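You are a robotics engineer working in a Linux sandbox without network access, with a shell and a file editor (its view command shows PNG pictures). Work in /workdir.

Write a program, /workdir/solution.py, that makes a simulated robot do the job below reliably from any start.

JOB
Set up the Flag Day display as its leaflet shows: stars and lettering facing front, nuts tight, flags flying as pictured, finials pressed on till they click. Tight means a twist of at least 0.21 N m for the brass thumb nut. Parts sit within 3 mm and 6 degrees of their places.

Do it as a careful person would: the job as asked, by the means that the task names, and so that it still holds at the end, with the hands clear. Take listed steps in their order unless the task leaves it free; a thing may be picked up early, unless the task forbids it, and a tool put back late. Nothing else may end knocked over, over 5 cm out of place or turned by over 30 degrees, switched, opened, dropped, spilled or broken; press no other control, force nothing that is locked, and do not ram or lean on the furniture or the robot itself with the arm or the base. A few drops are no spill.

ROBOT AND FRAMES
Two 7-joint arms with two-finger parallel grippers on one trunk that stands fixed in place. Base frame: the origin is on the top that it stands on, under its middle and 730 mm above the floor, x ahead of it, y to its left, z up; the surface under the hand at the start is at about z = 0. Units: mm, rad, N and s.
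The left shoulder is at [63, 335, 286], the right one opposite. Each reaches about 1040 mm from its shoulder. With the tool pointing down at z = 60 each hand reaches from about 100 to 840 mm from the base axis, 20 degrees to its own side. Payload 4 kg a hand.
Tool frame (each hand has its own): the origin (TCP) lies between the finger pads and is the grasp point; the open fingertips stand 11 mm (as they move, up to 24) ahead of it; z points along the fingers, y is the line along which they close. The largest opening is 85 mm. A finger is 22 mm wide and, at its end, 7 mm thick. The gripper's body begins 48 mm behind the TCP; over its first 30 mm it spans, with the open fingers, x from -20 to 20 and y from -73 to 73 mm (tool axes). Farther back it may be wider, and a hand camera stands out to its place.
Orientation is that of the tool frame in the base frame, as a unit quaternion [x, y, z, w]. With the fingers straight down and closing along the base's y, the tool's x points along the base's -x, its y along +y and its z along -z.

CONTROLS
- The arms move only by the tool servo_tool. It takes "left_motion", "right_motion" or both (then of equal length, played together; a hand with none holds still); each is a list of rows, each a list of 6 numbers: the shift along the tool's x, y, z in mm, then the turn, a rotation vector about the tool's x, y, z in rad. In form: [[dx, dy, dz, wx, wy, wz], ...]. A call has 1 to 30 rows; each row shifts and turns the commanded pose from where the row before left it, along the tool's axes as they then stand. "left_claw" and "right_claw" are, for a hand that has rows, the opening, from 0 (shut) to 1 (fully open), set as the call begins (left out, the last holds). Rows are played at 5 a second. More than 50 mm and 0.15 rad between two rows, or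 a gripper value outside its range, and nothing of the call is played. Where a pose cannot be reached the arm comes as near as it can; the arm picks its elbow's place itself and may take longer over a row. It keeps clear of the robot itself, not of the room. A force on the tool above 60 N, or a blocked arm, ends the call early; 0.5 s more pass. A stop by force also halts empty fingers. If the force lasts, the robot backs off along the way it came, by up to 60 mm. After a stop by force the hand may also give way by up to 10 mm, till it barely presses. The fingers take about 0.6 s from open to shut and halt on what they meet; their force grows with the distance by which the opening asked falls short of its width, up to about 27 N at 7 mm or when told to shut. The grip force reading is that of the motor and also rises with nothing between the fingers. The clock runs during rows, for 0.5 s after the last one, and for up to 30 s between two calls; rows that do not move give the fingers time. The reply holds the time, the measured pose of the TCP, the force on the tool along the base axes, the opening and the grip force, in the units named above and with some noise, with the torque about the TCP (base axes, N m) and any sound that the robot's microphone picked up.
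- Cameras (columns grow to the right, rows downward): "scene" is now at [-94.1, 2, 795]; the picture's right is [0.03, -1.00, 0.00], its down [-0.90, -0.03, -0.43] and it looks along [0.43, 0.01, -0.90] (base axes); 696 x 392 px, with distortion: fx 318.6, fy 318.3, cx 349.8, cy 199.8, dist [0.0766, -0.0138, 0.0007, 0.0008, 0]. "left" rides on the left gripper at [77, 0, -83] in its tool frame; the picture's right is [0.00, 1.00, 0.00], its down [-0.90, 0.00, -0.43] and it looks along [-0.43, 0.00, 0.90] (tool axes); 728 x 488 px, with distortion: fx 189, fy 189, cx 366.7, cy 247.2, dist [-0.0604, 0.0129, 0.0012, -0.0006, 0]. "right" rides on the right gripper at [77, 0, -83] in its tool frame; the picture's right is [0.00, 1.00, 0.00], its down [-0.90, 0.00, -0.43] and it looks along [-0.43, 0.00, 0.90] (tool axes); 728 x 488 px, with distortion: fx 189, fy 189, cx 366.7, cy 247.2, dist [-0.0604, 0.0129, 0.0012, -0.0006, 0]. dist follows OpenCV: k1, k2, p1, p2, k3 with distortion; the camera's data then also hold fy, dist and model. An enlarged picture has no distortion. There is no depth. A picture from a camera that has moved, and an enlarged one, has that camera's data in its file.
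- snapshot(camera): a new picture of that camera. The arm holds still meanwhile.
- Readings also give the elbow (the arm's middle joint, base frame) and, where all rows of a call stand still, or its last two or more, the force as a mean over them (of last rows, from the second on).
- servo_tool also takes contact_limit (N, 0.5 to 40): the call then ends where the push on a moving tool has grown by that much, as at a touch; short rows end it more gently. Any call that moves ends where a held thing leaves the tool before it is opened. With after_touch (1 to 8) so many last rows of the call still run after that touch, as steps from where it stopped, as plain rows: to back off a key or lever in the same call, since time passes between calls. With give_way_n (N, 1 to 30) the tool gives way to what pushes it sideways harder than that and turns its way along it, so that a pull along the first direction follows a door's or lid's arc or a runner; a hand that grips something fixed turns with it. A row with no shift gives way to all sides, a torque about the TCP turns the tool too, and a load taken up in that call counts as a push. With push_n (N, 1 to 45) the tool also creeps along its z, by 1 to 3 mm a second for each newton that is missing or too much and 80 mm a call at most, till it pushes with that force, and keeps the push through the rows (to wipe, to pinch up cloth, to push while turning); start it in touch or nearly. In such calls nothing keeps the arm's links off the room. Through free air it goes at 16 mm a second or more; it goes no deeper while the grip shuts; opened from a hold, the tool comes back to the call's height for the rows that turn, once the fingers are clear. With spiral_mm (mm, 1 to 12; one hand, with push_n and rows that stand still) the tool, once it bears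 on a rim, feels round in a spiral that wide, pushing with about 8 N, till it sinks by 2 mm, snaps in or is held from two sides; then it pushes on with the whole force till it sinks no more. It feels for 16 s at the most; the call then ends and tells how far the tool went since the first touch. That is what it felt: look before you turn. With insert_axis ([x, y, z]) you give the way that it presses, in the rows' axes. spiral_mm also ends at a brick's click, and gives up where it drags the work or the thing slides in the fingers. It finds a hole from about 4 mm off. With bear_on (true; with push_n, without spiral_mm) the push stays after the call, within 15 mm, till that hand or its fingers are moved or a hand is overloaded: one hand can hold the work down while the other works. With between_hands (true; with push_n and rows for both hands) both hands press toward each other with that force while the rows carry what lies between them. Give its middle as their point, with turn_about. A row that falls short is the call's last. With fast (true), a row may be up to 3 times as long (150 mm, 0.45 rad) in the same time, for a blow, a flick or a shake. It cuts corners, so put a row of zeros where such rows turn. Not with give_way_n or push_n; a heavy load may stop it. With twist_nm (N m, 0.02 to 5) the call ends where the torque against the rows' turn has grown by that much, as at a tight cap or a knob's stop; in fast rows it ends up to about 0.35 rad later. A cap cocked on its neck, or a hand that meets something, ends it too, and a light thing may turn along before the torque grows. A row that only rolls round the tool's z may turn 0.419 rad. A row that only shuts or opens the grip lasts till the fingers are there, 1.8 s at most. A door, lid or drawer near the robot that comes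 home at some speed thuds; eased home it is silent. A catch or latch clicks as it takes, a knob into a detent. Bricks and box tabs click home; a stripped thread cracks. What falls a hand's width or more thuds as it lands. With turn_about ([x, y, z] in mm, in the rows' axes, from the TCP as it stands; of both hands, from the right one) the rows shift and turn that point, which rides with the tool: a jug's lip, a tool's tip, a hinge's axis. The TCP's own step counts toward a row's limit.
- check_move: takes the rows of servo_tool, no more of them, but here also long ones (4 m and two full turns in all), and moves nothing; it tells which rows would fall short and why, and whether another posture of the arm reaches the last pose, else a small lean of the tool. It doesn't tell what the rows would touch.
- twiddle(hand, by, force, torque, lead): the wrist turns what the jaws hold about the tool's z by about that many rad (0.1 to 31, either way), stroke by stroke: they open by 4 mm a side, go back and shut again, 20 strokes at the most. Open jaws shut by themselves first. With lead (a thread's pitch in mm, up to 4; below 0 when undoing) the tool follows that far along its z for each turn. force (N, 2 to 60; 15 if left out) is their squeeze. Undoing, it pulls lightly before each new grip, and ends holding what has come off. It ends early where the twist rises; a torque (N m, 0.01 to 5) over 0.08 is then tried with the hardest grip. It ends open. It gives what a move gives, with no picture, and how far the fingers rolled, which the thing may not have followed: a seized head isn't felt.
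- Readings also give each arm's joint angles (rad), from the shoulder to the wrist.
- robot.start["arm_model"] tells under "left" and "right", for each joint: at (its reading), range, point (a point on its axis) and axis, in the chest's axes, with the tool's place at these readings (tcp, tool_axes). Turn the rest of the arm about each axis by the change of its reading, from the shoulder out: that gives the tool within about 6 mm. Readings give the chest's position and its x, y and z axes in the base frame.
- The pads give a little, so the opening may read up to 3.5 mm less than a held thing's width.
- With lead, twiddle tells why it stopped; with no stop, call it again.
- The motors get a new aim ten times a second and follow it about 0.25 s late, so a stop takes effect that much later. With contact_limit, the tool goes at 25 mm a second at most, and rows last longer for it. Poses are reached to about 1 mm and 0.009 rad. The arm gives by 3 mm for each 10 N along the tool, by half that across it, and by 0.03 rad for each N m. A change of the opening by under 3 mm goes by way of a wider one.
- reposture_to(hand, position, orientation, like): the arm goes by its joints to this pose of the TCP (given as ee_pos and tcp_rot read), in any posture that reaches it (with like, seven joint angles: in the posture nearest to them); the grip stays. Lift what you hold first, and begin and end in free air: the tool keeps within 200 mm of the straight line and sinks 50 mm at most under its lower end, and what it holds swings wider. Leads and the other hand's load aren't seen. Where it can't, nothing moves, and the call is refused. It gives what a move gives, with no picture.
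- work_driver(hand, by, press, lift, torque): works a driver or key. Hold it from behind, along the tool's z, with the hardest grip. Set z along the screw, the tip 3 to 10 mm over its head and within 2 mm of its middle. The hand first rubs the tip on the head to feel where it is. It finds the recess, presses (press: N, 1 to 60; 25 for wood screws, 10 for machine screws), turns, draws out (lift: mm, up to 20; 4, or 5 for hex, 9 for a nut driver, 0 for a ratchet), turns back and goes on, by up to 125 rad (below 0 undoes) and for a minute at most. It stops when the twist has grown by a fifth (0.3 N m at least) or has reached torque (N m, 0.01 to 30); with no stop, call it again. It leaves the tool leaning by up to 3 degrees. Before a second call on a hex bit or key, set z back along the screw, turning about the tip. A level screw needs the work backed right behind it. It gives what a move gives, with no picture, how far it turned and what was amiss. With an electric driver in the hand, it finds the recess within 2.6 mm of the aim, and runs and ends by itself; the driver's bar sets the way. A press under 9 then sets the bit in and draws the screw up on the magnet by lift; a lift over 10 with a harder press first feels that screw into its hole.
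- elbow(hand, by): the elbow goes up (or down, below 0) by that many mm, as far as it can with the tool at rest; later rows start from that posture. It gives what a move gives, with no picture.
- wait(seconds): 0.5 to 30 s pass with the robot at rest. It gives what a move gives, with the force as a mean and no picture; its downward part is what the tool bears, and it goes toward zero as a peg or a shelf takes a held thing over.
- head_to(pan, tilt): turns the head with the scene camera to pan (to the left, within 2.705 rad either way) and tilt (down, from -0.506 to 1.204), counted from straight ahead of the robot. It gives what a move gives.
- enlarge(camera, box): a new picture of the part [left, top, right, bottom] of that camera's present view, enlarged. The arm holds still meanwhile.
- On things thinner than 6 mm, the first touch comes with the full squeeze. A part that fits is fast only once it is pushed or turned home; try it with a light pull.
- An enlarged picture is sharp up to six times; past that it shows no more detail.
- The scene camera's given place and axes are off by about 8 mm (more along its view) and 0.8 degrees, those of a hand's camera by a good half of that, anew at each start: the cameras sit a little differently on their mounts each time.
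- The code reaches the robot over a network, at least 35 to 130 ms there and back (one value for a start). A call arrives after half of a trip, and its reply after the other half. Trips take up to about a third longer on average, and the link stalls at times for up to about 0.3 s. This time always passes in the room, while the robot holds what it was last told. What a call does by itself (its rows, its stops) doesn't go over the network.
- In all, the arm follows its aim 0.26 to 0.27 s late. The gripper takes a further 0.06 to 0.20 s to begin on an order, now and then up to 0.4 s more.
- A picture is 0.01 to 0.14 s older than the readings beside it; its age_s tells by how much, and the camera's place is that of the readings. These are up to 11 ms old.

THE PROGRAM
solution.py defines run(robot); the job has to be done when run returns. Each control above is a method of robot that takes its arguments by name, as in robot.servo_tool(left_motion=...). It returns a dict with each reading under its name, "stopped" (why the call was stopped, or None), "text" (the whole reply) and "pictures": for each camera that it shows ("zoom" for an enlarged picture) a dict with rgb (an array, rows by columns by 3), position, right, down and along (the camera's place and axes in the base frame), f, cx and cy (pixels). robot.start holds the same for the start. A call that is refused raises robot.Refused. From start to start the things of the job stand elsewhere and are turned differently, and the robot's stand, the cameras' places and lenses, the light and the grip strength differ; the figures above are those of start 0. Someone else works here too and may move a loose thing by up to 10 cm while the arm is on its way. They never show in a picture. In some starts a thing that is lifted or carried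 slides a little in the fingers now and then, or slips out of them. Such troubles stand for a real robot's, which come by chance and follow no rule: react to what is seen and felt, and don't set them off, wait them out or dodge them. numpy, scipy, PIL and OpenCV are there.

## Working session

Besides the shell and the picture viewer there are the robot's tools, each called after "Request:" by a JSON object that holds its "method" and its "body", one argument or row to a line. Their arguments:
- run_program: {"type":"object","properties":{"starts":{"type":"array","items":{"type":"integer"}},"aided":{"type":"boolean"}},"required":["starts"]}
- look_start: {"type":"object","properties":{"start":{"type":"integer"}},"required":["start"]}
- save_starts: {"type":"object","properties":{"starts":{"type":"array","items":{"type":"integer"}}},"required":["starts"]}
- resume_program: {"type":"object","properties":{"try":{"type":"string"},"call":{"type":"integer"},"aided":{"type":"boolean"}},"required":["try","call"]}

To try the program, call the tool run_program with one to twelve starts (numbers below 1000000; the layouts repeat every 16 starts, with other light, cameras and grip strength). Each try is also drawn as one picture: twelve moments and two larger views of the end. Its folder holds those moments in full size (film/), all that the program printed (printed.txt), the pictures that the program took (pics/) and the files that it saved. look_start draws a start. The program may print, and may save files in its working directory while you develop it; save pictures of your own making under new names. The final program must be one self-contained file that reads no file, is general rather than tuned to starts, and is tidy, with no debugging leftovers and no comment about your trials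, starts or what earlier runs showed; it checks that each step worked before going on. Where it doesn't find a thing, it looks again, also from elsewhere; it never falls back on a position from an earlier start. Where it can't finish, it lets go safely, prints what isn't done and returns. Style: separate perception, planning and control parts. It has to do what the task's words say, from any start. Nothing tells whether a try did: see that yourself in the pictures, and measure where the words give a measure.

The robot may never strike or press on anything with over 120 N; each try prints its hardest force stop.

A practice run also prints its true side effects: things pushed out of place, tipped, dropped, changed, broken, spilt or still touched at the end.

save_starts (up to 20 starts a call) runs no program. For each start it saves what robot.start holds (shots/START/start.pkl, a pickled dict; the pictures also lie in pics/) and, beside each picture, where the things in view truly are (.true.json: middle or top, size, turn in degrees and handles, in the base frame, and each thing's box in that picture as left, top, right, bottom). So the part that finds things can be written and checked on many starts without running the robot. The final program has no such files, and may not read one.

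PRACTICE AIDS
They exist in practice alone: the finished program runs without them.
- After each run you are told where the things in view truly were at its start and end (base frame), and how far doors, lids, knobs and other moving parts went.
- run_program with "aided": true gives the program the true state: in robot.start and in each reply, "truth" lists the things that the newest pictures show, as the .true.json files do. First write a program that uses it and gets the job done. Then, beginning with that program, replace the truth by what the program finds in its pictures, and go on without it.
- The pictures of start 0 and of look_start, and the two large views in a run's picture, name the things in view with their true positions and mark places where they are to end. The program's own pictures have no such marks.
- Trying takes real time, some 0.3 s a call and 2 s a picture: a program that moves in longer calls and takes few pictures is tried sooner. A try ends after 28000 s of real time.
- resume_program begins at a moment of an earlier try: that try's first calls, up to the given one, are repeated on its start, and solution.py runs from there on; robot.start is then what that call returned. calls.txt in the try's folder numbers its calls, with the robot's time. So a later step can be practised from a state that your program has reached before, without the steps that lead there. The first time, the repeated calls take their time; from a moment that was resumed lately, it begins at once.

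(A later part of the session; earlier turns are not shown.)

```bash
cd /workdir; cat src/c_planning.py | sed -n 1,290p
```

```text
# ======================================================================================
# Planning
# ======================================================================================

class Setback(Exception):
    """An attempt went wrong in a way that another attempt may mend."""


class Refusal(Setback):
    """The robot refused a call, and did not move."""


class DeadEnd(Exception):
    """The job cannot be finished."""


@dataclass(eq=False)
class Thing:
    shape: Shape
    pose: np.ndarray
    certainty: float = 0.0      # the score of the best picture of it
    outline: Shape = None       # what shows of it, if that is less than its shape

    def way_out(self):
        """The shift that frees it: along its own z if it stands in or on something, else off the table."""
        return 40 * self.pose[:3, 2] if upright(self.pose) and self.pose[2, 3] > 2 else 14 * Z

    def middle(self):
        return carry(self.pose, self.shape.points.mean(axis=0))

    def boxes(self):
        return [box.moved(self.pose) for box in self.shape.boxes]


def boxes_of(things):
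    return [box for thing in things for box in thing.boxes()]


class Arm:
    """One arm's kinematics. Postures come in arrays, one row of seven joint angles each."""
    LOWEST = np.array([-2.8, -1.2, -2.8, 0.3, -2.6, 0.2, -2.9])
    HIGHEST = np.array([2.8, 2.0, 2.8, 2.47, 2.6, 1.98, 2.9])
    SWIVELS = (0.0, -0.6, 0.6, -1.2, 1.2)

    def __init__(self, side, model, chest):
        self.side, self.zero = side, np.array(model["at"])
        self.points = carry(chest, model["point"])
        self.axes = unit(np.array(model["axis"]) @ chest[:3, :3].T)
        self.tool = chest @ from_axes(model["tcp"], model["tool_axes"])
        self.spin = np.sign(self.axes[0, 2])
        # Out of the other arm's way: the left arm turns aside, the right one, which has the wall beside it, stands up.
        self.parked = np.array([0.7 * self.spin, -0.25, 0, 1.5, 0, 1.89, 0] if side == "left" else [0, -0.45, 0, 0.75, 0, 1.3, 0])

    def forward(self, postures):
        """The tool's poses, and the points and directions of the joints' axes."""
        motion = np.tile(np.eye(4), (len(postures), 1, 1))
        points, axes = [], []
        for point, axis, angle in zip(self.points, self.axes, (postures - self.zero).T):
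            points.append(motion[:, :3, :3] @ point + motion[:, :3, 3])
            axes.append(motion[:, :3, :3] @ axis)
            step = np.tile(np.eye(4), (len(postures), 1, 1))
            step[:, :3, :3] = Rotation.from_rotvec(angle[:, None] * axis).as_matrix()
            step[:, :3, 3] = point - step[:, :3, :3] @ point
            motion = motion @ step
        return motion @ self.tool, np.stack(points, axis=1), np.stack(axes, axis=1)

    def solve(self, tools, swivel):
        """Postures that reach the poses with the third joint at swivel, and their strain (infinite if out of reach)."""
        wrists = tools[:, :3, 3] - WRIST_BACK * tools[:, :3, 2] - self.points[1]
        postures = np.tile([0.0, 0.4, 0.0, 1.6, 0.0, 1.1, 0.0], (len(tools), 1))
        postures[:, 0], postures[:, 2] = self.spin * np.arctan2(wrists[:, 1], wrists[:, 0]), swivel
        free, open_ = [0, 1, 3, 4, 5], np.arange(len(tools))
        for _ in range(18):
            now, points, axes = self.forward(postures[open_])
            goal, pointing = tools[open_], now[:, None, :3, 2]
            miss = np.c_[(goal[:, :3, 3] - now[:, :3, 3]) / 300, goal[:, :3, 2] - now[:, :3, 2]]
            slopes = np.concatenate([np.cross(axes, now[:, None, :3, 3] - points) / 300, np.cross(axes, pointing)], axis=2)[:, free]
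            step = np.linalg.solve(slopes @ slopes.transpose(0, 2, 1) + 2e-3 * np.eye(5), slopes @ miss[:, :, None])[:, :, 0]
            postures[np.ix_(open_, free)] += step / np.maximum(1, np.abs(step).max(axis=1, keepdims=True) / 0.5)
            open_ = open_[np.abs(miss).max(axis=1) > 3e-3]
            if not len(open_):
                break
        now, _, axes = self.forward(postures)
        x_now, x_goal = now[:, :3, 0], tools[:, :3, 0]
        postures[:, 6] = np.arctan2((np.cross(x_now, x_goal) * axes[:, 6]).sum(axis=1), (x_now * x_goal).sum(axis=1))
        slack = np.minimum(postures - self.LOWEST, self.HIGHEST - postures)
        strain = 0.4 * (np.clip(1 - slack / 0.3, 0, 1) ** 2).sum(axis=1) + 0.15 * np.abs(swivel)
        strain[(slack < 0).any(axis=1)] = np.inf
        strain[open_] = np.inf
        return postures, strain

    def joints(self, postures):
        """Shoulder, elbow, wrist and flange."""
        tools, points, _ = self.forward(postures)
        return points[:, 1], points[:, 3], points[:, 5], tools[:, :3, 3] - 175 * tools[:, :3, 2]

    def link_balls(self, postures):
        shoulder, elbow, wrist, flange = self.joints(postures)
        links = ((shoulder, elbow, 7), (elbow, wrist, 6), (wrist, flange, 3))
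        centres = [start + share * (end - start) for start, end, count in links for share in np.arange(1, count + 1) / count]
        return np.stack(centres[2:], axis=1), np.array([50] * 4 + [62] + [46] * 5 + [54] + [42] * 3, float)

    def boxes(self, posture):
        shoulder, elbow, wrist, flange = (point[0] for point in self.joints(posture[None]))
        tool = self.forward(posture[None])[0][0]
        return [Box.along(shoulder * (1, 1, 0), shoulder, 55), Box.along(shoulder, elbow, 58), Box.along(elbow, wrist, 52),
                Box.along(wrist, flange, 48), Box.spanning((-58, 104), (-73, 73), (-190, 24)).moved(tool)]


def crowding(centres, radii, margins, boxes):
    """For each row of balls, how far they intrude on their margins around the boxes; infinite where they would touch."""
    cost, middles = np.zeros(len(centres)), centres.mean(axis=1)
    nearby = (np.linalg.norm(centres - middles[:, None], axis=2) + radii + margins).max(axis=1)
    for box in boxes:
        rows = np.flatnonzero((box.gaps(middles) < nearby) & np.isfinite(cost))
        gaps = box.gaps(centres[rows]) - radii
        cost[rows] += np.where(gaps.min(axis=1) < 0.3, np.inf, np.maximum(1 - (gaps / margins).min(axis=1), 0) ** 2)
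    return cost


def hand_crowding(tools, bulk, boxes, extra=0.0):
    """The crowding of balls that ride with the tool: those near the fingertips need the least margin."""
    margins = np.clip(4 + 0.1 * (20 - bulk[:, 2]), 4, 30) + extra
    return crowding(carry_each(tools, bulk[:, :3]), bulk[:, 3], margins, boxes)


def arm_crowding(arm, postures, boxes):
    centres, radii = arm.link_balls(postures)
    return crowding(centres, radii, np.full(len(radii), 45.0), boxes)


def rate(arm, strokes, bulk, boxes):
    """The cost of each stroke (a few tool poses that are passed in one posture), and the posture for its last pose."""
    count, length = strokes.shape[:2]
    cost = hand_crowding(strokes.reshape(-1, 4, 4), bulk, boxes).reshape(count, length).max(axis=1)
    best, chosen = np.full(count, np.inf), np.zeros((count, 7))
    for swivel in Arm.SWIVELS:
        rows = np.flatnonzero(np.isfinite(cost) & (best > 0.15 * abs(swivel) + 0.05))
        if len(rows):
            postures, strain = arm.solve(strokes[rows].reshape(-1, 4, 4), swivel)
            valid = np.isfinite(strain)
            strain[valid] += arm_crowding(arm, postures[valid], boxes)
            strain, postures = strain.reshape(-1, length).max(axis=1), postures.reshape(-1, length, 7)
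            strain[np.ptp(postures, axis=1).max(axis=1) > 1.5] = np.inf
            better = strain < best[rows]
            best[rows[better]], chosen[rows[better]] = strain[better], postures[better, -1]
    return cost + best, chosen


# ---- Grips ----

@dataclass(eq=False)
class Grip:
    tool: np.ndarray        # the tool's pose in the part's frame
    cost: float


def grip_at(height, aside, azimuth, tilt, width, cost=0.0):
    """A grip with the fingertips at that height of the part and that far aside, across the closing line.
    It is turned by azimuth about the part's z, and tilted about the closing line."""
    tool = turn(azimuth * DEG * Z) @ shift(aside, 0, height) @ TOOL_DOWN @ turn(tilt * DEG * Y) @ shift(z=-fingertip(width))
    return Grip(tool, cost + 0.25 * (tilt / 30) ** 2)


def corner_drop(tilt):
    """How far below the middle of a tilted fingertip its corner lies."""
    return 9.0 * abs(np.sin(tilt * DEG))


def plinth_grips():
    return [grip_at(2 + corner_drop(tilt), x, azimuth, tilt, 58, (x / 80) ** 2)
            for x, azimuth, tilt in product((-75, -60, -40, -20, 0, 20, 40, 60, 75), (0, 180), (-30, -15, 0, 15, 30))]


def arch_grips():
    return [grip_at(z, x, azimuth, tilt, 54, (x / 50) ** 2 + (z - 22) / 60)
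            for x, z, azimuth, tilt in product((-25, 0, 25), (22, 36), (0, 180), (-40, -25, -12, 0, 12, 25, 40))]


def nut_grips():
    return [grip_at(3, 0, 0, 0, 28)]


def plaque_grips():
    return [grip_at(z, x, azimuth, tilt, 6, (x / 60) ** 2 + (z - 22) / 40)
            for x, z, azimuth, tilt in product((-38, -30, 30, 38), (26, 30, 34), (0, 180), range(-40, 41, 10))]


def flag_grips(shape):
    """At the top of the staff: with the fingers on both sides of the banner, or turned any way above it."""
    top = STAFF_LENGTH[shape.colour]
    astride = [grip_at(top - depth, 0, azimuth, tilt, 8, 0.02 * (24 - depth) + 0.0005 * azimuth)
               for depth, azimuth, tilt in product((24, 17, 11), (0, 180), range(-44, 45, 11))]
    azimuths = [angle for angle in range(0, 360, 30 if shape.colour == "red" else 90) if angle % 180]
    above = [grip_at(top - 13 + corner_drop(tilt), aside, azimuth, tilt, 8, 0.15 + 0.02 * abs(aside) + 0.1 * bool(azimuth % 90))
             for aside, azimuth, tilt in product((-4, 0, 4), azimuths, range(-44, 45, 11)) if aside * np.tan(tilt * DEG) < 2]
    return astride + above


def finial_grips():
    """A tilt above zero would bring the camera over the finial, which then hides the staff from it."""
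    return [grip_at(z + corner_drop(tilt), x, 0, tilt, 16, 0.03 * abs(x) + 0.03 * (z - 3))
            for x, z, tilt in product((-6, -3, 0, 3, 6), (3, 9), (-45, -30, -15, 0))]


def likes_of(shape, pose):
    """The poses in which a thing of that shape looks and works the same."""
    count = {FINIAL: 24, NUT: 12, PLINTH: 2}.get(shape, 1)
    angles = np.linspace(0, 2 * np.pi, count, endpoint=False)
    return np.array([pose @ turn(angle * Z) for angle in angles])


@dataclass(eq=False)
class Reach:
    """A way to get at a part: its pose (one of its likes) and the posture in which the hand hovers over it."""
    part: np.ndarray
    hover: np.ndarray
    posture: np.ndarray
    cost: float


def best_reaches(arm, grips, parts, way, sight, bulk, boxes):
    """For each grip the best of the part's poses. way(tool) is the shift from there to where the hand hovers, and
    sight holds points that its camera should then see."""
    tools = [part @ grip for grip in grips for part in parts]
    strokes = np.array([[frame(share * way(tool)) @ tool for share in (0.0, 0.3, 1.0)] for tool in tools])
    cost, postures = rate(arm, strokes, bulk, boxes)
    eyes = carry_each(strokes[:, -1], np.array([CAMERA_AT]))[:, 0]
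    cost += 0.03 * np.abs(postures[:, 6]) + 0.6 * np.any([box.hides(point, eyes) for box, point in product(boxes, sight)], axis=0)
    rows = np.arange(len(grips)) * len(parts) + cost.reshape(len(grips), -1).argmin(axis=1)
    return [Reach(parts[row % len(parts)], strokes[row, -1], postures[row], cost[row]) for row in rows]


def best_viewpoint(arm, target, span, bulk, boxes, azimuth=None, across=None, asides=(0.0,)):
    """A pose, with its posture and cost, from which the hand's camera sees the target from about that far.
    azimuth is the preferred turn of the hand; across is the normal of a plane that is not to be seen edge-on;
    asides tells how far to the side of the picture the target may be, in spans."""
    options = list(product(np.arange(12) * 30 * DEG, (0, -20 * DEG, 20 * DEG, -40 * DEG, 40 * DEG), (1.0, 0.8), asides))
    tools = np.array([frame(target) @ turn(yaw * Z) @ TOOL_DOWN @ turn(tilt * Y) @ shift(-55, aside * share * span, 83 - share * span)
                      for yaw, tilt, share, aside in options])
    yaw, tilt, share, _ = np.transpose(options)
    eyes = carry_each(tools, np.array([CAMERA_AT]))[:, 0]
    rows = np.arange(len(tools)) if across is None else np.flatnonzero(np.abs(unit(eyes - target) @ across) > 0.55)
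    cost, postures = rate(arm, tools[rows, None], bulk + (0, 0, 0, 12), boxes)
    cost += (tilt ** 2 + 1 - share)[rows] + (0.1 * np.abs(postures[:, 6]) if azimuth is None else 1 - np.cos(yaw[rows] - azimuth))
    if across is not None:
        cost += 0.3 * (eyes[rows, 0] > target[0])
    best = cost.argmin()
    return tools[rows[best]], postures[best], cost[best]


# ---- Routes ----

def near_upper_arm(arm, postures, tools, bulk):
    """Infinite for the postures in which something that rides with the tool comes near the arm's own upper link."""
    shoulder, elbow = (point[:, None] for point in arm.joints(postures)[:2])
    centres, link = carry_each(tools, bulk[:, :3]) - shoulder, elbow - shoulder
    shares = np.clip((centres * link).sum(axis=2) / (link * link).sum(axis=2), 0, 1)
    gaps = np.linalg.norm(centres - shares[..., None] * link, axis=2) - bulk[:, 3]
    return np.where(gaps.min(axis=1) < 75, np.inf, 0.0)


def swing_costs(arm, starts, ends, bulk, boxes, samples=32):
    """The cost of going by the joints from each start posture to its end posture."""
    postures = np.linspace(starts, ends, samples, axis=1).reshape(-1, 7)
    tools = arm.forward(postures)[0]
    cost = 2 * hand_crowding(tools, bulk + (0, 0, 0, 5), boxes, extra=22.0) + arm_crowding(arm, postures, boxes)
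    cost += near_upper_arm(arm, postures, tools, bulk)
    cost, places = cost.reshape(-1, samples), tools[:, :3, 3].reshape(-1, samples, 3)
    lean = np.arccos(np.clip(-tools[:, 2, 2], -1, 1)).reshape(-1, samples)
    line = np.linspace(places[:, 0], places[:, -1], samples, axis=1)
    astray = (places[:, :, 2].min(axis=1) < line[:, :, 2].min(axis=1) - 40) | (np.linalg.norm(places - line, axis=2).max(axis=1) > 170)
    return np.where(astray, np.inf, cost.max(axis=1) + cost.mean(axis=1) + 0.5 * np.maximum(lean - 0.8, 0).max(axis=1))


def exits(arm, tool, posture, bulk, boxes):
    """Postures out in the open that straight moves from the tool's pose lead to, and the cost of each move."""
    slants = [unit(np.array([np.cos(a), np.sin(a), 0.5])) for a in np.arange(8) * 45 * DEG]
    ways, lengths = np.array([Z, -tool[:3, 2]] + slants), np.arange(0, 301, 10.0)
    tools = np.array([frame(length * way) @ tool for way in ways for length in lengths])
    postures, strain = arm.solve(tools, posture[2])
    cost = hand_crowding(tools, bulk, boxes) + arm_crowding(arm, postures, boxes)
    cost[~np.isfinite(strain) | (np.abs(postures - posture).max(axis=1) > 1.5)] = np.inf
    cost, postures = cost.reshape(len(ways), -1), postures.reshape(len(ways), -1, 7)
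    cost[:, 0], postures[:, 0] = 0.0, posture
    cost = np.maximum.accumulate(cost, axis=1) + lengths / 1000
    stops = [0, 3, 6, 10, 14, 19, 24, 30]
    others, toll = postures[1:, stops[1:]].reshape(-1, 7), cost[1:, stops[1:]].ravel() + 0.15
```

```bash
cd /workdir; cat src/c_planning.py | sed -n 290,540p
```

```text
    others, toll = postures[1:, stops[1:]].reshape(-1, 7), cost[1:, stops[1:]].ravel() + 0.15
    best = np.argsort(toll + swing_costs(arm, others, others, bulk, boxes, samples=1))[:3]
    postures, cost = np.vstack([postures[0, stops], others[best]]), np.append(cost[0, stops], toll[best])
    return postures[np.isfinite(cost)], cost[np.isfinite(cost)]


def plan_route(arm, start, start_posture, goal, goal_posture, bulk, boxes):
    """Straight out, across by the joints (if that is better, by way of a further posture) and straight in.
    Returns the postures between these legs."""
    def table(starts, ends):
        pairs = np.array(list(product(starts, ends)))
        return swing_costs(arm, pairs[:, 0], pairs[:, 1], bulk, boxes).reshape(len(starts), len(ends))

    outs, out_cost = exits(arm, start, start_posture, bulk, boxes)
    ins, in_cost = exits(arm, goal, goal_posture, bulk, boxes)
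    direct = out_cost[:, None] + table(outs, ins) + in_cost
    i, j = np.unravel_index(direct.argmin(), direct.shape)
    best, route = direct[i, j], [outs[i], ins[j]]
    if best > 0.9:
        random = np.random.default_rng(0)
        vias = outs[-1] + random.uniform(size=(400, 1)) * (ins[-1] - outs[-1]) + (0, -0.2, 0, 0, 0, 0, 0)
        vias += random.normal(size=vias.shape) * (0.25, 0.25, 0, 0.3, 0.2, 0.2, 0.8)
        vias = np.clip(vias, Arm.LOWEST + 0.2, Arm.HIGHEST - 0.2)
        vias = vias[swing_costs(arm, vias, vias, bulk, boxes, samples=1) < 0.2][:30]
        if len(vias):
            first, second = out_cost[:, None] + table(outs, vias), in_cost[:, None] + table(ins, vias)
            total = first.min(axis=0) + second.min(axis=0) + 0.3
            k = total.argmin()
            if total[k] < best:
                best, route = total[k], [outs[first[:, k].argmin()], vias[k], ins[second[:, k].argmin()]]
    if not np.isfinite(best):
        raise Setback(f"no clear route for the {arm.side} arm")
    return np.array(route)


# ---- The steps of the leaflet ----

HOVER = 55.0        # how high over a loose part the hand stops to look
STRAIGHT = np.array([1.75, 2.75, 3.25, 4.0]) * DEG      # how far a banner may be turned, from one last look to the next


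@dataclass(eq=False)
class Step:
    name: str
    shape: Shape
    base: "Step"            # the step of the part that this one goes on
    seat: np.ndarray        # where the part ends, in the frame of that part
    entry: float = 0.0      # how far it slides along its z to get there
    grips: list = None
    width: float = 0.0      # of the part between the fingers
    play: float = 12.0      # by how much more the fingers open around it
    thing: Thing = None     # the part, once it is in place
    retaken: bool = False   # whether the part has sat askew once and been taken out again

    def goal(self):
        return self.base.thing.pose @ self.seat if self.base else self.seat

    def towards(self, home):
        """The step that only stands the part in that pose."""
        return replace(self, base=None, seat=home, entry=np.linalg.norm(Thing(self.shape, home).way_out()) - 14)

    def twist(self):
        """By how much a flag is turned about its staff, out of the plane of the display."""
        local = inverse(self.base.thing.pose) @ self.thing.pose
        wanted = unit(np.cross(Y, local[:3, 2])) * np.sign(self.seat[0, 0])
        return np.arctan2(np.cross(wanted, local[:3, 0]) @ local[:3, 2], wanted @ local[:3, 0])


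def banner_set(colour, lean):
    """The inner banners are set a little towards the back, so that a finger fits between each and the next staff."""
    return 0.0 if colour == "red" else 2 * DEG * (-1 if lean < 0 else 1)


def leaflet_steps():
    """The foot's step, and the others in the leaflet's order; the steps of one list may be taken in any order."""
    ear_top = FOOT_TOP + PLINTH_HEIGHT + EAR_HEIGHT
    foot = Step("foot", FOOT, None, None)
    plinth = Step("plinth", PLINTH, foot, shift(0, STUD_Y, FOOT_TOP), STUD_TOP - FOOT_TOP, plinth_grips(), 58)
    arch = Step("arch", ARCH, foot, shift(0, STUD_Y, ear_top - EAR_HEIGHT), STUD_TOP - ear_top + EAR_HEIGHT, arch_grips(), 54)
    nuts = [Step(f"{side} nut", NUT, foot, shift(x, STUD_Y, ear_top), STUD_TOP - ear_top, nut_grips(), 28)
            for side, x in (("left", -STUD_X), ("right", STUD_X))]
    plaque = Step("plaque", PLAQUE, foot, shift(0, SLOT_Y, FOOT_TOP - SLOT_DEPTH), SLOT_DEPTH, plaque_grips(), 6)
    flags = [Step(f"{'' if lean == 0 else 'right ' if lean > 0 else 'left '}{colour} flag", FLAGS[colour], arch,
                  socket_mouth(lean, y) @ shift(z=-SOCKET_DEPTH) @ turn(banner_set(colour, lean) * Z), SOCKET_DEPTH,
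                  flag_grips(FLAGS[colour]), 8, 14) for colour, lean, y in SOCKETS]
    finials = [Step(f"finial of the {flag.name}", FINIAL, flag, finial_seat(flag.shape.colour), FINIAL_SOCKET, finial_grips(), 16)
               for flag in reversed(flags)]
    return foot, [[plinth], [arch], nuts, [plaque], flags[:1], flags[1:3], flags[3:], finials]


class Room:
    """What is known of the table: the foot, the loose and the mounted parts, and what else is in the way."""

    def __init__(self, columns, right_limit):
        self.foot, self.leaflets, self.loose, self.mounted = None, [], [], []
        self.columns = columns              # the boxes of the arms' feet
        self.stands = {}                    # the poses of the rack and of the plaque's holder
        self.right_limit = right_limit      # the arms keep to the left of this y, for the wall's sake

    def things(self):
        return ([self.foot] if self.foot else []) + self.leaflets + self.loose + self.mounted

    def boxes(self, without=None):
        far = (-2000, 2000)
        boxes = TRUNK + self.columns + self.stand_boxes() + [Box.spanning(far, far, (-500, -2)), Box.spanning(far, (-2000, self.right_limit), far)]
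        if self.foot is None:
            return boxes + [Box.spanning((120, 900), far, (0, 200)), Box.spanning((610, 900), far, (0, 270))]
        boxes.append(Box.spanning((60, 900), (self.foot.pose[1, 3] + 520, 2000), (0, 80)))
        return boxes + boxes_of(thing for thing in self.things() if thing is not without)

    def known(self, shape):
        """The loose things of that shape, the surest first."""
        return sorted((thing for thing in self.loose if thing.shape is shape), key=lambda thing: -thing.certainty)

    @staticmethod
    def missing(shape, things):
        """Whether the kit has more parts of that shape than these things hold."""
        return sum(thing.shape is shape for thing in things) < KIT[shape]

    def stand_boxes(self):
        return [box.moved(pose) for box, pose in self.stands.items()]

    def free_spots(self):
        """A few spots on the table with room around them, that both hands can get at."""
        spots = np.array(list(product(range(200, 500, 50), range(-250, 251, 50), [0])), float)
        room = np.min([box.gaps(spots + 90 * Z) for box in self.boxes()] + [box.gaps(spots) for box in boxes_of(self.things())], axis=0)
        return spots[np.argsort(np.abs(spots[:, 1]) / 20 - room)[:5]]

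    def homes(self, shape):
        """Poses in which a loose part of that shape can stand."""
        if shape in FLAGS.values():
            slots = [self.stands[RACK] @ rack_slot(number) for number, colour in enumerate(RACK_ORDER) if colour == shape.colour]
            return [slot for slot in slots if all(distance(slot, thing.pose) > 20 for thing in self.loose if upright(thing.pose))]
        if shape is PLAQUE:
            return [self.stands[HOLDER] @ shift(z=HOLDER_FLOOR) @ turn(angle * Z) for angle in (0, np.pi)]
        return [on_table(x, y, heading(self.foot.pose)) for x, y, _ in self.free_spots()]

    def move_foot(self, pose):
        """Takes a new measure of the foot; what is mounted on it goes along."""
        motion = pose @ inverse(self.foot.pose)
        for thing in [self.foot] + self.mounted:
            thing.pose = motion @ thing.pose


@dataclass(eq=False)
class Plan:
    arm: Arm
    step: Step
    thing: Thing
    grip: Grip
    pick: Reach
    cost: float


def pick_reaches(arm, step, grips, thing, boxes):
    """Parts that stand in something are approached along their own z, the others along the fingers."""
    def way(tool):
        return HOVER * (unit(thing.way_out()) if np.linalg.norm(thing.way_out()) > 20 else -tool[:3, 2])

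    top = carry(thing.pose, [step.shape.height * Z])
    return best_reaches(arm, grips, likes_of(step.shape, thing.pose), way, top, hand_balls(step.width + step.play), boxes)


def seat_reaches(arm, step, grips, boxes, likes=None, leeway=0.0):
    """The part hovers over the mouth of its seat, where the hand's camera should see its lower end.
    leeway is how much nearer than usual the hand may come to things."""
    way = (step.entry + 20) * step.goal()[:3, 2]
    likes = likes_of(step.shape, step.goal()) if likes is None else likes
    lower_end = step.goal()[:3, 3] + way + np.outer(np.linspace(0, 0.3, 4), step.shape.height * unit(way))
    return best_reaches(arm, grips, likes, lambda tool: way, lower_end, hand_balls(step.width) - (0, 0, 0, leeway), boxes)


def plan_hover(arm, step, grip, boxes, tried=None):
    """How to hold the part over its seat; if that can be done, turned well away from the pose that was tried."""
    reach = seat_reaches(arm, step, [grip], boxes, leeway=2.0)[0]
    others = [] if tried is None else [like for like in likes_of(step.shape, step.goal()) if abs(like[:3, 0] @ tried[:3, 0]) < 0.7]
    if others and (other := seat_reaches(arm, step, [grip], boxes, others, 2.0)[0]).cost < reach.cost + 0.7:
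        return other
    if not np.isfinite(reach.cost):
        raise Setback(f"the {step.name} cannot be seated as it is held")
    return reach


class HoleSearch:
    """Where to try next for a hole that should lie at (0, 0), given where it was not."""

    def __init__(self):
        self.spots = np.array(list(product(np.arange(-5, 5.01, 0.2), repeat=2)))
        far = np.linalg.norm(self.spots, axis=1)
        self.belief, self.errors = (1 + (far / 1.2) ** 2) ** -2.5, []
        self.aim = np.zeros(2)

    def missed_at(self, spot):
        self.belief *= 1 - 0.9 * np.exp(-(np.linalg.norm(self.spots - spot, axis=1) / 0.8) ** 4)
        self.errors.append(spot - self.aim)
        side = int(np.sqrt(len(self.spots)))
        best = self.spots[cv2.GaussianBlur(self.belief.reshape(side, side), (0, 0), 2.5).argmax()]
        self.aim = best - np.clip(np.sum(self.errors, axis=0) / (len(self.errors) + 1), -1.5, 1.5)


def plan_stage(arms, tolls, steps, things, room):
    """Shares out the things among steps that take the same kind of part, and plans the first of these steps, if any can be.
    tolls tells for each arm what it costs to bring it into play."""
    grips = steps[0].grips
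    tools, plans = [grip.tool for grip in grips], {}
    for arm, other in zip(arms, reversed(arms)):
        parked = other.boxes(other.parked)
        seats = [seat_reaches(arm, step, tools, room.boxes() + parked) for step in steps]
        picks = [pick_reaches(arm, steps[0], tools, thing, room.boxes(without=thing) + parked) for thing in things]
        for (i, step), (j, thing) in product(enumerate(steps), enumerate(things)):
            costs = [grip.cost + pick.cost + seat.cost for grip, pick, seat in zip(grips, picks[j], seats[i])]
            best = int(np.argmin(costs))
            plan = Plan(arm, step, thing, grips[best], picks[j][best], costs[best] + tolls[arm.side])
            plans[i, j] = min(plan, plans.get((i, j), plan), key=lambda option: option.cost)
    table = np.array([[min(plans[i, j].cost, 100.0) for j in range(len(things))] for i in range(len(steps))])
    chosen = [plans[pair] for pair in zip(*linear_sum_assignment(table)) if np.isfinite(plans[pair].cost)]
    return min(chosen, key=lambda plan: tolls[plan.arm.side], default=None)


def plan_regrip(arms, tolls, step, room):
    """Plans to take hold of a mounted finial, by its bulb."""
    grips = [grip_at(14, 0, 0, tilt, step.width) for tilt in range(-45, 46, 15)]
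    plans = []
    for arm, other in zip(arms, reversed(arms)):
        boxes = room.boxes(without=step.thing) + other.boxes(other.parked)
        picks = pick_reaches(arm, step, [grip.tool for grip in grips], step.thing, boxes)
        plans += [Plan(arm, step, step.thing, grip, pick, grip.cost + pick.cost + tolls[arm.side]) for grip, pick in zip(grips, picks)]
    best = min(plans, key=lambda plan: plan.cost)
    if not np.isfinite(best.cost):
        raise Setback(f"no way to take hold of the {step.name}")
    return best


def free_roll(arm, posture, bulk, boxes):
    """How far the hand can roll back (below zero) and forth about its z from that posture.
    The elbow swivels along with a roll, to the side that spares the last joint."""
    ends = []
    for sense in (-1, 1):
        rolls = sense * np.arange(0, max(2.7 + sense * posture[6], 0.1), 0.1)
        tools = arm.forward(posture[None])[0][0] @ np.array([turn(roll * Z) for roll in rolls])
        one, other = (arm.solve(tools, posture[2] + side * 0.5 * rolls)[0] for side in (-1, 1))
        postures = np.where(np.abs(one[:, 6:]) < np.abs(other[:, 6:]), one, other)
        blocked = np.flatnonzero((hand_crowding(tools, bulk, boxes) > 0.35) | (arm_crowding(arm, postures, boxes) > 0.6))
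        ends.append(rolls[max(blocked[0] - 1, 0)] if len(blocked) else rolls[-1])
    return ends


def carried_bulk(shape, in_hand, opening):
    held = shape.balls.copy()
    held[:, :3] = carry(in_hand, held[:, :3])
    return np.vstack([hand_balls(opening), held])
```

```bash
cd /workdir; cat src/d_control.py
```

```text
# ======================================================================================
# Control
# ======================================================================================

STILL = [0.0] * 6


class Link:
    """Calls the robot and keeps its newest readings."""

    def __init__(self, robot):
        self.robot, self.readings = robot, dict(robot.start)
        self.clicks = 0

    def call(self, control, **arguments):
        try:
            reply = getattr(self.robot, control)(**arguments)
        except self.robot.Refused as refusal:
            raise Refusal(f"{control} was refused: {refusal}") from refusal
        self.readings.update(reply)
        self.clicks += any(sound in str(reply.get("heard")) for sound in ("snap", "click"))
        return reply


def stated_pose(picture):
    return from_axes(picture["position"], (picture["right"], picture["down"], picture["along"]))


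class Camera:
    def __init__(self, link, name):
        self.link, self.name = link, name
        self.first = link.readings["pictures"][name]
        self.wood = None

    def take(self, pose, points):
        """A picture, enlarged so that it just holds the points if any are given; pose is where the camera is."""
        if points is None:
            return self.link.call("snapshot", camera=self.name)["pictures"][self.name]
        local = carry(inverse(pose), points)
        rays = np.c_[np.clip(local[:, :2] / np.maximum(local[:, 2:], 1.0), -2, 2), np.ones(len(local))]
        lens = np.array([[self.first["f"], 0, self.first["cx"]], [0, self.first["fy"], self.first["cy"]], [0, 0, 1]])
        pixels = cv2.projectPoints(rays, np.zeros(3), np.zeros(3), lens, np.asarray(self.first["dist"], float))[0][:, 0]
        size = np.array(self.first["rgb"].shape[1::-1])
        low, high = np.clip(pixels.min(axis=0), 0, size), np.clip(pixels.max(axis=0), 0, size)
        span = size * np.clip(((high - low) / size).max(), 1 / 6, 1)
        corner = np.clip((low + high - span) / 2, 0, size - span)
        return self.link.call("enlarge", camera=self.name, box=[int(n) for n in (*corner, *(corner + span))])["pictures"]["zoom"]

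    def view(self, picture, pose):
        view = View(picture, pose)
        if self.wood is None:
            self.wood = wood_colour(view)
        view.wood = self.wood
        return view


class Head:
    def __init__(self, link):
        self.link, self.camera = link, Camera(link, "scene")

    def look(self, pan):
        self.link.call("head_to", pan=float(pan), tilt=1.05)
        picture = self.camera.take(None, None)
        return self.camera.view(picture, stated_pose(picture))


def rows_through(poses):
    """Rows of servo_tool that lead from the first pose through the others."""
    steps = [inverse(a) @ b for a, b in zip(poses, poses[1:])]
    return [[float(value) for value in (*step[:3, 3], *rotation_vector(step))] for step in steps]


def rows_between(start, goal, pace):
    """Rows for the straight way between two poses, at most pace mm each."""
    count = int(np.ceil(max(distance(start, goal) / pace, angle_between(start, goal) / 0.12, 1e-3)))
    return rows_through([blend(start, goal, share) for share in np.linspace(0, 1, count + 1)])


def rolling_rows(angle, sink=0.0, pace=0.41):
    """Rows that roll the tool about its z while it goes along it."""
    count = max(1, int(np.ceil(abs(angle) / pace)))
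    return [[0.0, 0.0, float(sink / count), 0.0, 0.0, float(angle / count)]] * count


class Hand:
    """One arm with its gripper and its camera."""

    def __init__(self, link, side):
        self.link, self.side, self.camera = link, side, Camera(link, side)
        self.arm = Arm(side, link.readings["arm_model"][side], from_axes(link.readings["chest position"], link.readings["chest axes"]))
        self.stated_mount = inverse(self.arm.forward(self.posture[None])[0][0]) @ stated_pose(self.camera.first)
        self.mount, self.calibrated = self.stated_mount, False
        self.aim = self.tool                        # the commanded pose, which rows are counted from
        self.load, self.in_hand = None, None        # the shape that is held, and its pose in the tool frame

    def reading(self, name):
        return np.array(self.link.readings[f"{self.side}_{name}"], float)

    @property
    def tool(self):
        return frame(self.reading("ee_pos"), Rotation.from_quat(self.reading("tcp_rot")).as_matrix())

    @property
    def posture(self):
        return self.reading("joint angles")

    @property
    def opening(self):
        return float(self.reading("gripper_width"))

    @property
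    def held(self):
        return self.tool @ self.in_hand

    def bulk(self):
        return carried_bulk(self.load, self.in_hand, self.opening) if self.load else hand_balls(self.opening)

    def load_boxes(self):
        return [box.moved(self.held) for box in self.load.boxes] if self.load else []

    def rightmost(self):
        """The least y of the arm and its hand."""
        centres, radii = self.arm.link_balls(self.posture[None])
        bulk = self.bulk()
        return min((centres[0, :, 1] - radii).min(), (carry(self.tool, bulk[:, :3])[:, 1] - bulk[:, 3]).min())

    def look(self, points=None, screens=()):
        """A view of the points. The picture's axes tell the tool's turn more finely than its reading does."""
        picture = self.camera.take(self.tool @ self.mount, points)
        tool = frame(self.reading("ee_pos"), (stated_pose(picture) @ inverse(self.stated_mount))[:3, :3])
        view = self.camera.view(picture, tool @ self.mount)
        view.tool, view.screens = tool, [box.moved(tool) for box in hand_boxes(self.opening)] + list(screens)
        return view

    def sees(self, points, across):
        """Whether the camera has the points in a near and free view that is not edge-on to the plane with that normal."""
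        camera = self.tool @ self.mount
        local = carry(inverse(camera), points)
        inside = (np.abs(local[:, :2]) < local[:, 2:] * (1.3, 0.9)).all() and local[:, 2].max() < 380
        hidden = any(box.moved(self.tool).hides(camera[:3, 3], points).any() for box in hand_boxes(self.opening))
        return inside and not hidden and abs(unit(camera[:3, 3] - points.mean(axis=0)) @ across) > 0.4

    def play(self, rows, opening=None, **options):
        """Plays rows and keeps track of the commanded pose. Returns the reply."""
        if opening is not None:
            options[f"{self.side}_claw"] = float(np.clip(opening / FULL_OPENING, 0, 1))
        reply = self.link.call("servo_tool", **{f"{self.side}_motion": rows}, **options)
        line = [self.aim]
        for row in rows:
            line += [line[-1] @ nudge(np.multiply(row, share)) for share in np.linspace(0.1, 1, 10)]
        if "push_n" in options or "give_way_n" in options or "twist_nm" in options and reply["stopped"]:
            self.aim = self.tool
        elif reply["stopped"]:
            self.aim = min(line, key=lambda pose: distance(pose, self.tool) + 100 * angle_between(pose, self.tool))
        else:
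            self.aim = line[-1]
        if reply["stopped"] and not options.keys() & {"contact_limit", "push_n", "twist_nm"}:
            raise Setback(f"the {self.side} arm was stopped: {reply['stopped']}")
        return reply

    def follow(self, poses, pace=30.0):
        """Goes straight from one of the poses to the next."""
        rows = [row for start, goal in zip([self.aim, *poses], poses) for row in rows_between(start, goal, pace)] + [STILL]
        for first in range(0, len(rows), 30):
            self.play(rows[first:first + 30])
        if distance(self.tool, poses[-1]) > 12 or angle_between(self.tool, poses[-1]) > 0.15:
            self.aim = self.tool
            raise Setback(f"the {self.side} arm fell short of its goal")

    def glide(self, goal, pace=30.0):
        self.follow([goal], pace)

    def feel_towards(self, goal, force, pace=5.0, **options):
        """Goes straight towards the pose till it is there or meets that force. Returns the reply."""
        rows = rows_between(self.aim, goal, max(pace, distance(self.aim, goal) / 28))
        return self.play(rows + [STILL], contact_limit=force, **options)

    def press_towards(self, goal, force):
        """Creeps towards the pose till that force is met. Returns whether something held the tool back."""
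        return bool(self.feel_towards(goal, force, 0.8)["stopped"]) or distance(self.tool, self.aim) > 2.5

    def move_by(self, way, pace=12.0):
        self.glide(frame(way) @ self.aim, pace)

    def swing(self, posture):
        """Goes by the joints to the posture; where that is refused, takes the tool along the same path by rows."""
        tool = self.arm.forward(posture[None])[0][0]
        try:
            reply = self.link.call("reposture_to", hand=self.side, position=tool[:3, 3].tolist(), like=posture.tolist(),
                                   orientation=Rotation.from_matrix(tool[:3, :3]).as_quat().tolist())
        except Refusal:
            return self.follow(self.arm.forward(np.linspace(self.posture, posture, 16)[1:])[0], 40.0)
        self.aim = tool
        if reply["stopped"] or distance(self.tool, tool) > 12:
            self.aim = self.tool
            raise Setback(f"the {self.side} arm did not get across: {reply['stopped']}")

    def travel(self, goal, posture, boxes):
        """Takes the tool, with what it holds, around the boxes to the pose."""
        if np.abs(posture - self.posture).max() < 0.12 and distance(self.tool, goal) < 25:
            return self.glide(goal)
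        route = plan_route(self.arm, self.tool, self.posture, goal, posture, self.bulk(), boxes)
        out = self.arm.forward(route[:1])[0][0]
        if distance(self.tool, out) > 5:
            self.glide(out)
        for stop in route[1:]:
            self.swing(stop)
        if distance(self.aim, goal) > 2:
            self.glide(goal)

    def set_fingers(self, opening):
        if abs(opening - self.opening) > 1.5:
            self.play([STILL] * 2, opening)

    def squeeze(self):
        self.play([STILL] * 3, 0.0)

    def holds(self, width):
        return width - 4.5 < self.opening < width + 2.5
```

```bash
cd /workdir; cat src/a_models.py
```

```text
"""Sets up the Flag Day display in the order of its leaflet.

Parts of this file: geometry, models of the kit, perception, planning, control, the job.
Lengths are in mm and angles in rad; a pose is a 4 x 4 matrix, in the base frame unless said otherwise.
"""
from contextlib import suppress
from dataclasses import dataclass, field, replace
from functools import cached_property
from itertools import product

import cv2
import numpy as np
from scipy.optimize import linear_sum_assignment
from scipy.spatial.transform import Rotation

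# ======================================================================================
# Geometry
# ======================================================================================

X, Y, Z = np.eye(3)
DEG = np.pi / 180


def frame(position=(0, 0, 0), rotation=np.eye(3)):
    pose = np.eye(4)
    pose[:3, :3], pose[:3, 3] = rotation, position
    return pose


def shift(x=0.0, y=0.0, z=0.0):
    return frame((x, y, z))


def turn(vector):
    return frame(rotation=cv2.Rodrigues(np.asarray(vector, float))[0])


def nudge(twist):
    """The pose for three shifts and a rotation vector."""
    return shift(*twist[:3]) @ turn(twist[3:6])


def inverse(pose):
    return frame(-pose[:3, :3].T @ pose[:3, 3], pose[:3, :3].T)


def carry(pose, points):
    return np.asarray(points, float) @ pose[:3, :3].T + pose[:3, 3]


def carry_each(poses, points):
    """The points as each of the poses carries them: an array of poses by points by 3."""
    return points @ poses[:, :3, :3].transpose(0, 2, 1) + poses[:, None, :3, 3]


def rotation_vector(pose):
    return Rotation.from_matrix(pose[:3, :3]).as_rotvec()


def angle_between(a, b):
    return np.linalg.norm(rotation_vector(inverse(a) @ b))


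def distance(a, b):
    return np.linalg.norm(a[:3, 3] - b[:3, 3])


def blend(a, b, share):
    """The pose at that share of the straight way from a to b."""
    rotation = (a @ turn(share * rotation_vector(inverse(a) @ b)))[:3, :3]
    return frame(a[:3, 3] + share * (b[:3, 3] - a[:3, 3]), rotation)


def from_axes(position, axes):
    left, _, right = np.linalg.svd(np.transpose(axes))
    return frame(position, left @ right)


def on_table(x, y, yaw=0.0):
    return shift(x, y) @ turn(yaw * Z)


def heading(pose):
    return np.arctan2(pose[1, 0], pose[0, 0])


def upright(pose):
    return pose[2, 2] > 0.65


def unit(vector):
    return vector / (np.linalg.norm(vector, axis=-1, keepdims=True) + 1e-12)


@dataclass(eq=False)
class Box:
    pose: np.ndarray
    half: np.ndarray

    @staticmethod
    def spanning(xs, ys, zs):
        ends = np.array([xs, ys, zs], float)
        return Box(frame(ends.mean(axis=1)), np.abs(ends[:, 1] - ends[:, 0]) / 2)

    @staticmethod
    def along(start, end, radius):
        """The box around a link."""
        axis = unit(end - start)
        side = unit(np.cross(axis, (0.01, 1.0, 0.0)))
        pose = from_axes((start + end) / 2, (side, np.cross(axis, side), axis))
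        return Box(pose, radius + Z * np.linalg.norm(end - start) / 2)

    def moved(self, pose):
        return type(self)(pose @ self.pose, self.half)

    def corners(self):
        return carry(self.pose, np.array(list(product((-1, 1), repeat=3))) * self.half)

    def gaps(self, points):
        """How far the points lie outside the box; below zero inside it."""
        return signed_length(np.abs(carry(inverse(self.pose), points)) - self.half)

    def crossing(self, eye, points):
        """At which shares of the way from the eye to each point the ray enters and leaves the box."""
        back = inverse(self.pose)
        start = carry(back, eye)
        ray = carry(back, points) - start + 1e-9
        a, b = (-self.half - start) / ray, (self.half - start) / ray
        return np.minimum(a, b).max(axis=1), np.minimum(np.maximum(a, b).min(axis=1), 0.995)

    def hides(self, eye, points):
        enter, leave = self.crossing(eye, points)
        return (0 < enter) & (enter < leave)


class Drum(Box):
    """The cylinder about y that fits into the box."""

    def gaps(self, points):
        local = carry(inverse(self.pose), points)
        beyond = np.stack([np.hypot(local[..., 0], local[..., 2]), np.abs(local[..., 1])], axis=-1) - self.half[:2]
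        return signed_length(beyond)

    def hides(self, eye, points):
        shares = np.linspace(*self.crossing(eye, points), 12, axis=1)
        inside = self.gaps(eye + shares[..., None] * (points - eye)[:, None]) < 0
        return super().hides(eye, points) & inside.any(axis=1)


def signed_length(beyond):
    return np.linalg.norm(np.maximum(beyond, 0), axis=-1) + np.minimum(beyond.max(axis=-1), 0)


def ring(radius, z=0.0, count=36):
    angle = np.linspace(0, 2 * np.pi, count, endpoint=False)
    return np.c_[radius * np.cos(angle), radius * np.sin(angle), np.full(count, z)]


def oblong(dx, dy):
    return np.array([(-dx, -dy, 0), (dx, -dy, 0), (dx, dy, 0), (-dx, dy, 0)], float)


def lathe(*profile, count=36):
    """The points of a convex body of revolution, from (z, radius) pairs."""
    return np.vstack([ring(radius, z, count) for z, radius in profile])


def block(xs, ys, zs):
    return Box.spanning(xs, ys, zs).corners()


def balls(radius, xs, ys, zs):
    return np.array([(*centre, radius) for centre in product(xs, ys, zs)], float)


# ======================================================================================
# Models of the kit, the room and the hand
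# A part's origin is the middle of its underside; x runs to the display's right, y to its back.
# ======================================================================================

FOOT_TOP, PLINTH_HEIGHT, EAR_HEIGHT, DOME_RADIUS = 17.8, 12.0, 14.0, 64.0
STUD_X, STUD_Y, STUD_TOP, STUD_HOLE = 98.0, 12.0, 54.0, 3.65
SLOT_Y, SLOT_HALF, SLOT_DEPTH = -40.0, (50.6, 3.3), 12.0
PLAQUE_HALF, PLAQUE_HEIGHT, HOLDER_FLOOR, HOLDER_TOP = 50.0, 42.0, 5.0, 16.0
NUT_HEIGHT, THREAD_LENGTH, THREAD_PITCH, TIGHT = 14.0, 7.3, 1.0, 0.21
FINIAL_HEIGHT, FINIAL_SOCKET = 34.0, 10.0
STAFF_RADIUS, SOCKET_RADIUS, SOCKET_DEPTH, RACK_FLOOR, RACK_TOP = 4.0, 4.2, 30.0, 10.0, 36.0
STAFF_LENGTH = {"white": 180.0, "blue": 165.0, "red": 150.0}
BANNER_LENGTH, BANNER_HEIGHT, BANNER_DROP = 74.0, 48.0, 16.0
SAG = 2 * DEG       # a flag leans this much towards its banner, in the rack and in its socket
RACK_PITCH, RACK_ORDER = 56.0, ("white", "blue", "blue", "red", "red")
LEAFLET_HALF, LEAFLET_SLANT, LEAFLET_LEAN = 210.0, 297.0, 25 * DEG

# The arch's sockets in the leaflet's order: staff colour, lean to the right, y. Banners fly to the side they lean to.
SOCKETS = [("white", 0.0, 15.0), ("blue", 22 * DEG, 0.0), ("blue", -22 * DEG, 0.0),
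           ("red", 44 * DEG, -15.0), ("red", -44 * DEG, -15.0)]


def socket_mouth(lean, y):
    """A socket's mouth in the arch's frame, with z out of the socket and x the way its banner flies."""
    return shift(y=y) @ turn(lean * Y) @ shift(z=DOME_RADIUS) @ turn((np.pi if lean < 0 else 0.0) * Z)


def sagged(pose, pivot):
    """A flag's pose once it has leant over about that height of its staff."""
    return pose @ shift(z=pivot) @ turn(SAG * Y) @ shift(z=-pivot)


def finial_seat(colour):
    """Where a finial sits, in the frame of the flag of that colour."""
    return shift(z=STAFF_LENGTH[colour] - FINIAL_SOCKET)


def rack_slot(number):
    """Where a flag stands in the rack, whose origin is under the first flag and whose x is the way the banners fly."""
    return sagged(shift(0, -number * RACK_PITCH, RACK_FLOOR), 100)


@dataclass(eq=False)
class Shape:
    """What a kind of thing looks like and how much room it takes, in its own frame."""
    name: str
    colour: str
    pieces: list                                    # convex point sets that make up its outline
    boxes: list                                     # its bulk as an obstacle
    balls: np.ndarray = None                        # its bulk when carried
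    holes: list = field(default_factory=list)       # rims of dark holes, anticlockwise seen from outside
    creases: list = field(default_factory=list)     # rims of faces that show within the outline, likewise
    rests: list = field(default_factory=lambda: [np.eye(4)])   # the ways it can lie on the table
    period: float = 2 * np.pi                       # the turn about z after which its outline repeats

    @cached_property
    def points(self):
        return np.vstack(self.pieces)

    @property
    def height(self):
        return self.points[:, 2].max()


def foot_shape():
    slot, top = oblong(*SLOT_HALF) + (0, SLOT_Y, FOOT_TOP), oblong(125, 55) + (0, 0, FOOT_TOP)
    studs = [Box.spanning((x - 3, x + 3), (STUD_Y - 3, STUD_Y + 3), (FOOT_TOP, STUD_TOP)) for x in (-STUD_X, STUD_X)]
    body = Box.spanning((-125, 125), (-55, 55), (0, FOOT_TOP))
    return Shape("foot", "iron", [body.corners()], [body] + studs, holes=[slot], creases=[top], period=np.pi)


def stud_holes(z):
    return [ring(STUD_HOLE, z) + (x, 0, 0) for x in (-STUD_X, STUD_X)]


def plinth_shape():
    body = Box.spanning((-116, 116), (-29, 29), (0, PLINTH_HEIGHT))
    return Shape("plinth", "red", [body.corners()], [body], balls(7, np.linspace(-110, 110, 15), (-23, 0, 23), [7]),
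                 stud_holes(PLINTH_HEIGHT), period=np.pi)


def arch_shape():
    angle = np.linspace(0, np.pi, 41)
    dome = np.array([(DOME_RADIUS * np.cos(a), y, DOME_RADIUS * np.sin(a)) for a in angle for y in (-27, 27)])
    ears = Box.spanning((-112, 112), (-18, 18), (0, EAR_HEIGHT))
    drum = Drum(np.eye(4), np.array([DOME_RADIUS, 27, DOME_RADIUS]))
    sockets = [carry(socket_mouth(lean, y), ring(SOCKET_RADIUS, -1.8)) for _, lean, y in SOCKETS]
    bulk = np.vstack([balls(8, np.linspace(-105, 105, 15), (-11, 11), [8]), balls(14, (-48, -16, 16, 48), (-14, 14), [15]),
                      balls(24, (-20, 20), [0], [38])])
    return Shape("arch", "blue", [dome, ears.corners()], [ears, drum], bulk, stud_holes(EAR_HEIGHT) + sockets,
                 period=np.pi)


def nut_shape():
    wheel = carry(turn(15 * DEG * Z), lathe((3.3, 14), (NUT_HEIGHT - 0.3, 14), (NUT_HEIGHT, 13.7), count=12))
    return Shape("nut", "gold", [wheel], [Box.spanning((-12, 12), (-12, 12), (0, NUT_HEIGHT))],
                 balls(7, (-6, 6), (-6, 6), [7]), period=30 * DEG)


def plaque_shape(hidden=0.0):
    """The plaque, or what shows of it above that height. Its corners are a little rounded."""
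    body = Box.spanning((-PLAQUE_HALF, PLAQUE_HALF), (-3, 3), (hidden, PLAQUE_HEIGHT))
    outline = np.vstack([block((-PLAQUE_HALF + x, PLAQUE_HALF - x), (-3, 3), (hidden + z, PLAQUE_HEIGHT)) for x, z in ((0, 1), (1, 0))])
    return Shape("plaque", "white", [outline], [body], balls(4, np.linspace(-46, 46, 9), [0], (4, 21, 38)),
                 creases=[oblong(PLAQUE_HALF, 3) + PLAQUE_HEIGHT * Z], rests=[shift(z=HOLDER_FLOOR)], period=np.pi)


def flag_shape(colour):
    top, r = STAFF_LENGTH[colour], STAFF_RADIUS
    staff = lathe((0, 2.45), (0.4, 3.2), (1.5, r), (top - 1.5, r), (top - 0.4, 3.2), (top, 2.45))
    low, high = top - BANNER_DROP - BANNER_HEIGHT, top - BANNER_DROP
    boxes = [Box.spanning((-r, r), (-r, r), (0, top)), Box.spanning((r, r + BANNER_LENGTH), (-1, 1), (low, high))]
    bulk = np.vstack([balls(r, [0], [0], np.linspace(r, top - r, 16)),
                      balls(4, np.linspace(12, BANNER_LENGTH, 6), [0], np.linspace(low + 4, high - 4, 4))])
    return Shape(colour + " flag", colour, [staff], boxes, bulk, creases=[ring(2.45, top)], rests=[shift(z=RACK_FLOOR)])


def finial_shape():
    pieces = [lathe((0, 7.5), (13.5, 7.5), (15, 5.5)),
              lathe((16, 5.5), (18, 7.3), (20, 8.0), (23, 7.4), (27, 5.4), (31, 3.1), (FINIAL_HEIGHT, 1.0))]
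    return Shape("finial", "gold", pieces, [Box.spanning((-7, 7), (-7, 7), (0, FINIAL_HEIGHT))],
                 balls(7, [0], [0], (7, 17, 27)), period=0.0)


def leaflet_shape():
    sheet = Box.spanning((-LEAFLET_HALF, LEAFLET_HALF), (0, 3), (0, LEAFLET_SLANT)).moved(turn(-LEAFLET_LEAN * X))
    prop = Box.spanning((-LEAFLET_HALF, LEAFLET_HALF), (70, 190), (0, 150))
    return Shape("leaflet", "white", [sheet.corners()], [sheet, prop])


FOOT, PLINTH, ARCH, NUT, FINIAL, LEAFLET = (make() for make in (foot_shape, plinth_shape, arch_shape, nut_shape,
                                                                finial_shape, leaflet_shape))
PLAQUE, PLAQUE_IN_HOLDER = plaque_shape(), plaque_shape(HOLDER_TOP - HOLDER_FLOOR)
FLAGS = {colour: flag_shape(colour) for colour in STAFF_LENGTH}
FALLEN_FINIAL = replace(FINIAL, rests=[shift(z=7.5) @ turn(88.6 * DEG * Y)])
PART_OF = {PLAQUE_IN_HOLDER: PLAQUE, FALLEN_FINIAL: FINIAL}

KIT = {PLINTH: 1, ARCH: 1, NUT: 2, PLAQUE: 1, FINIAL: 5} | {shape: RACK_ORDER.count(colour) for colour, shape in FLAGS.items()}

RACK = Box.spanning((-27, 21), (-4 * RACK_PITCH - 33, 33), (0, RACK_TOP))
HOLDER = Box.spanning((-62, 62), (-18, 18), (0, HOLDER_TOP + 3))

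TOOL_DOWN = turn(np.pi * Y)
FULL_OPENING, WRIST_BACK, CAMERA_AT = 85.0, 309.0, (77.0, 0.0, -83.0)
TRUNK = [Box.spanning((-50, 50), (-50, 50), (0, 45)), Box.spanning((-110, 92), (-27, 27), (60, 112)),
         Box.spanning((-18, 18), (-18, 18), (0, 720)).moved(shift(-8, 0, 110) @ turn(-16 * DEG * Y)),
         Box.spanning((-220, -50), (-70, 70), (740, 900))]


def fingertip(opening):
    """How far the fingertips stand ahead of the TCP."""
    return np.interp(opening, (0, 15, 29, 45, 59, 72, 85), (24.3, 24.4, 23.7, 21.8, 19.0, 15.5, 11.0))


def hand_balls(opening):
    """The bulk of the gripper with its cameras, in the tool frame."""
    tip, y = fingertip(opening), opening / 2

    def pair(radius, xs, side, zs):
        return balls(radius, xs, (-side, side), zs)

    return np.vstack([pair(3.5, (-7.5, 0, 7.5), y + 3.5, [tip - 3.5]), pair(6, (-5, 5), y + 6, (tip - 11, tip - 21, tip - 31)),
                      pair(9, (-4, 4), y + 19, [tip - 48]), pair(9, (-9, 9), y + 4, [tip - 50]),
                      pair(13, [0], 31 + 0.65 * y, [tip - 65]), pair(14, [0], 45 + y / 3, [-68]), pair(21, [0], 14, [-69]),
                      pair(17, [-42], 10, (-93, -114)), pair(25, [81], 8, [-101]), pair(27, [55], 26, [-160]),
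                      balls(41, [0], [0], (-108, -140))])


def hand_boxes(opening):
    """What the hand hides from its own camera, in the tool frame."""
    tip, y = fingertip(opening), opening / 2
    boxes = [Box.spanning((-21, 21), (-45, 45), (-85, -48))]
    for side in (-1, 1):
        boxes.append(Box.spanning((-12, 12), (side * (y + 0.3), side * (y + 13)), (tip - 40, tip + 0.7)))
        boxes.append(Box.spanning((-19, 19), (side * (y + 0.3), side * (y + 40)), (-80, tip - 33)))
    return boxes
```

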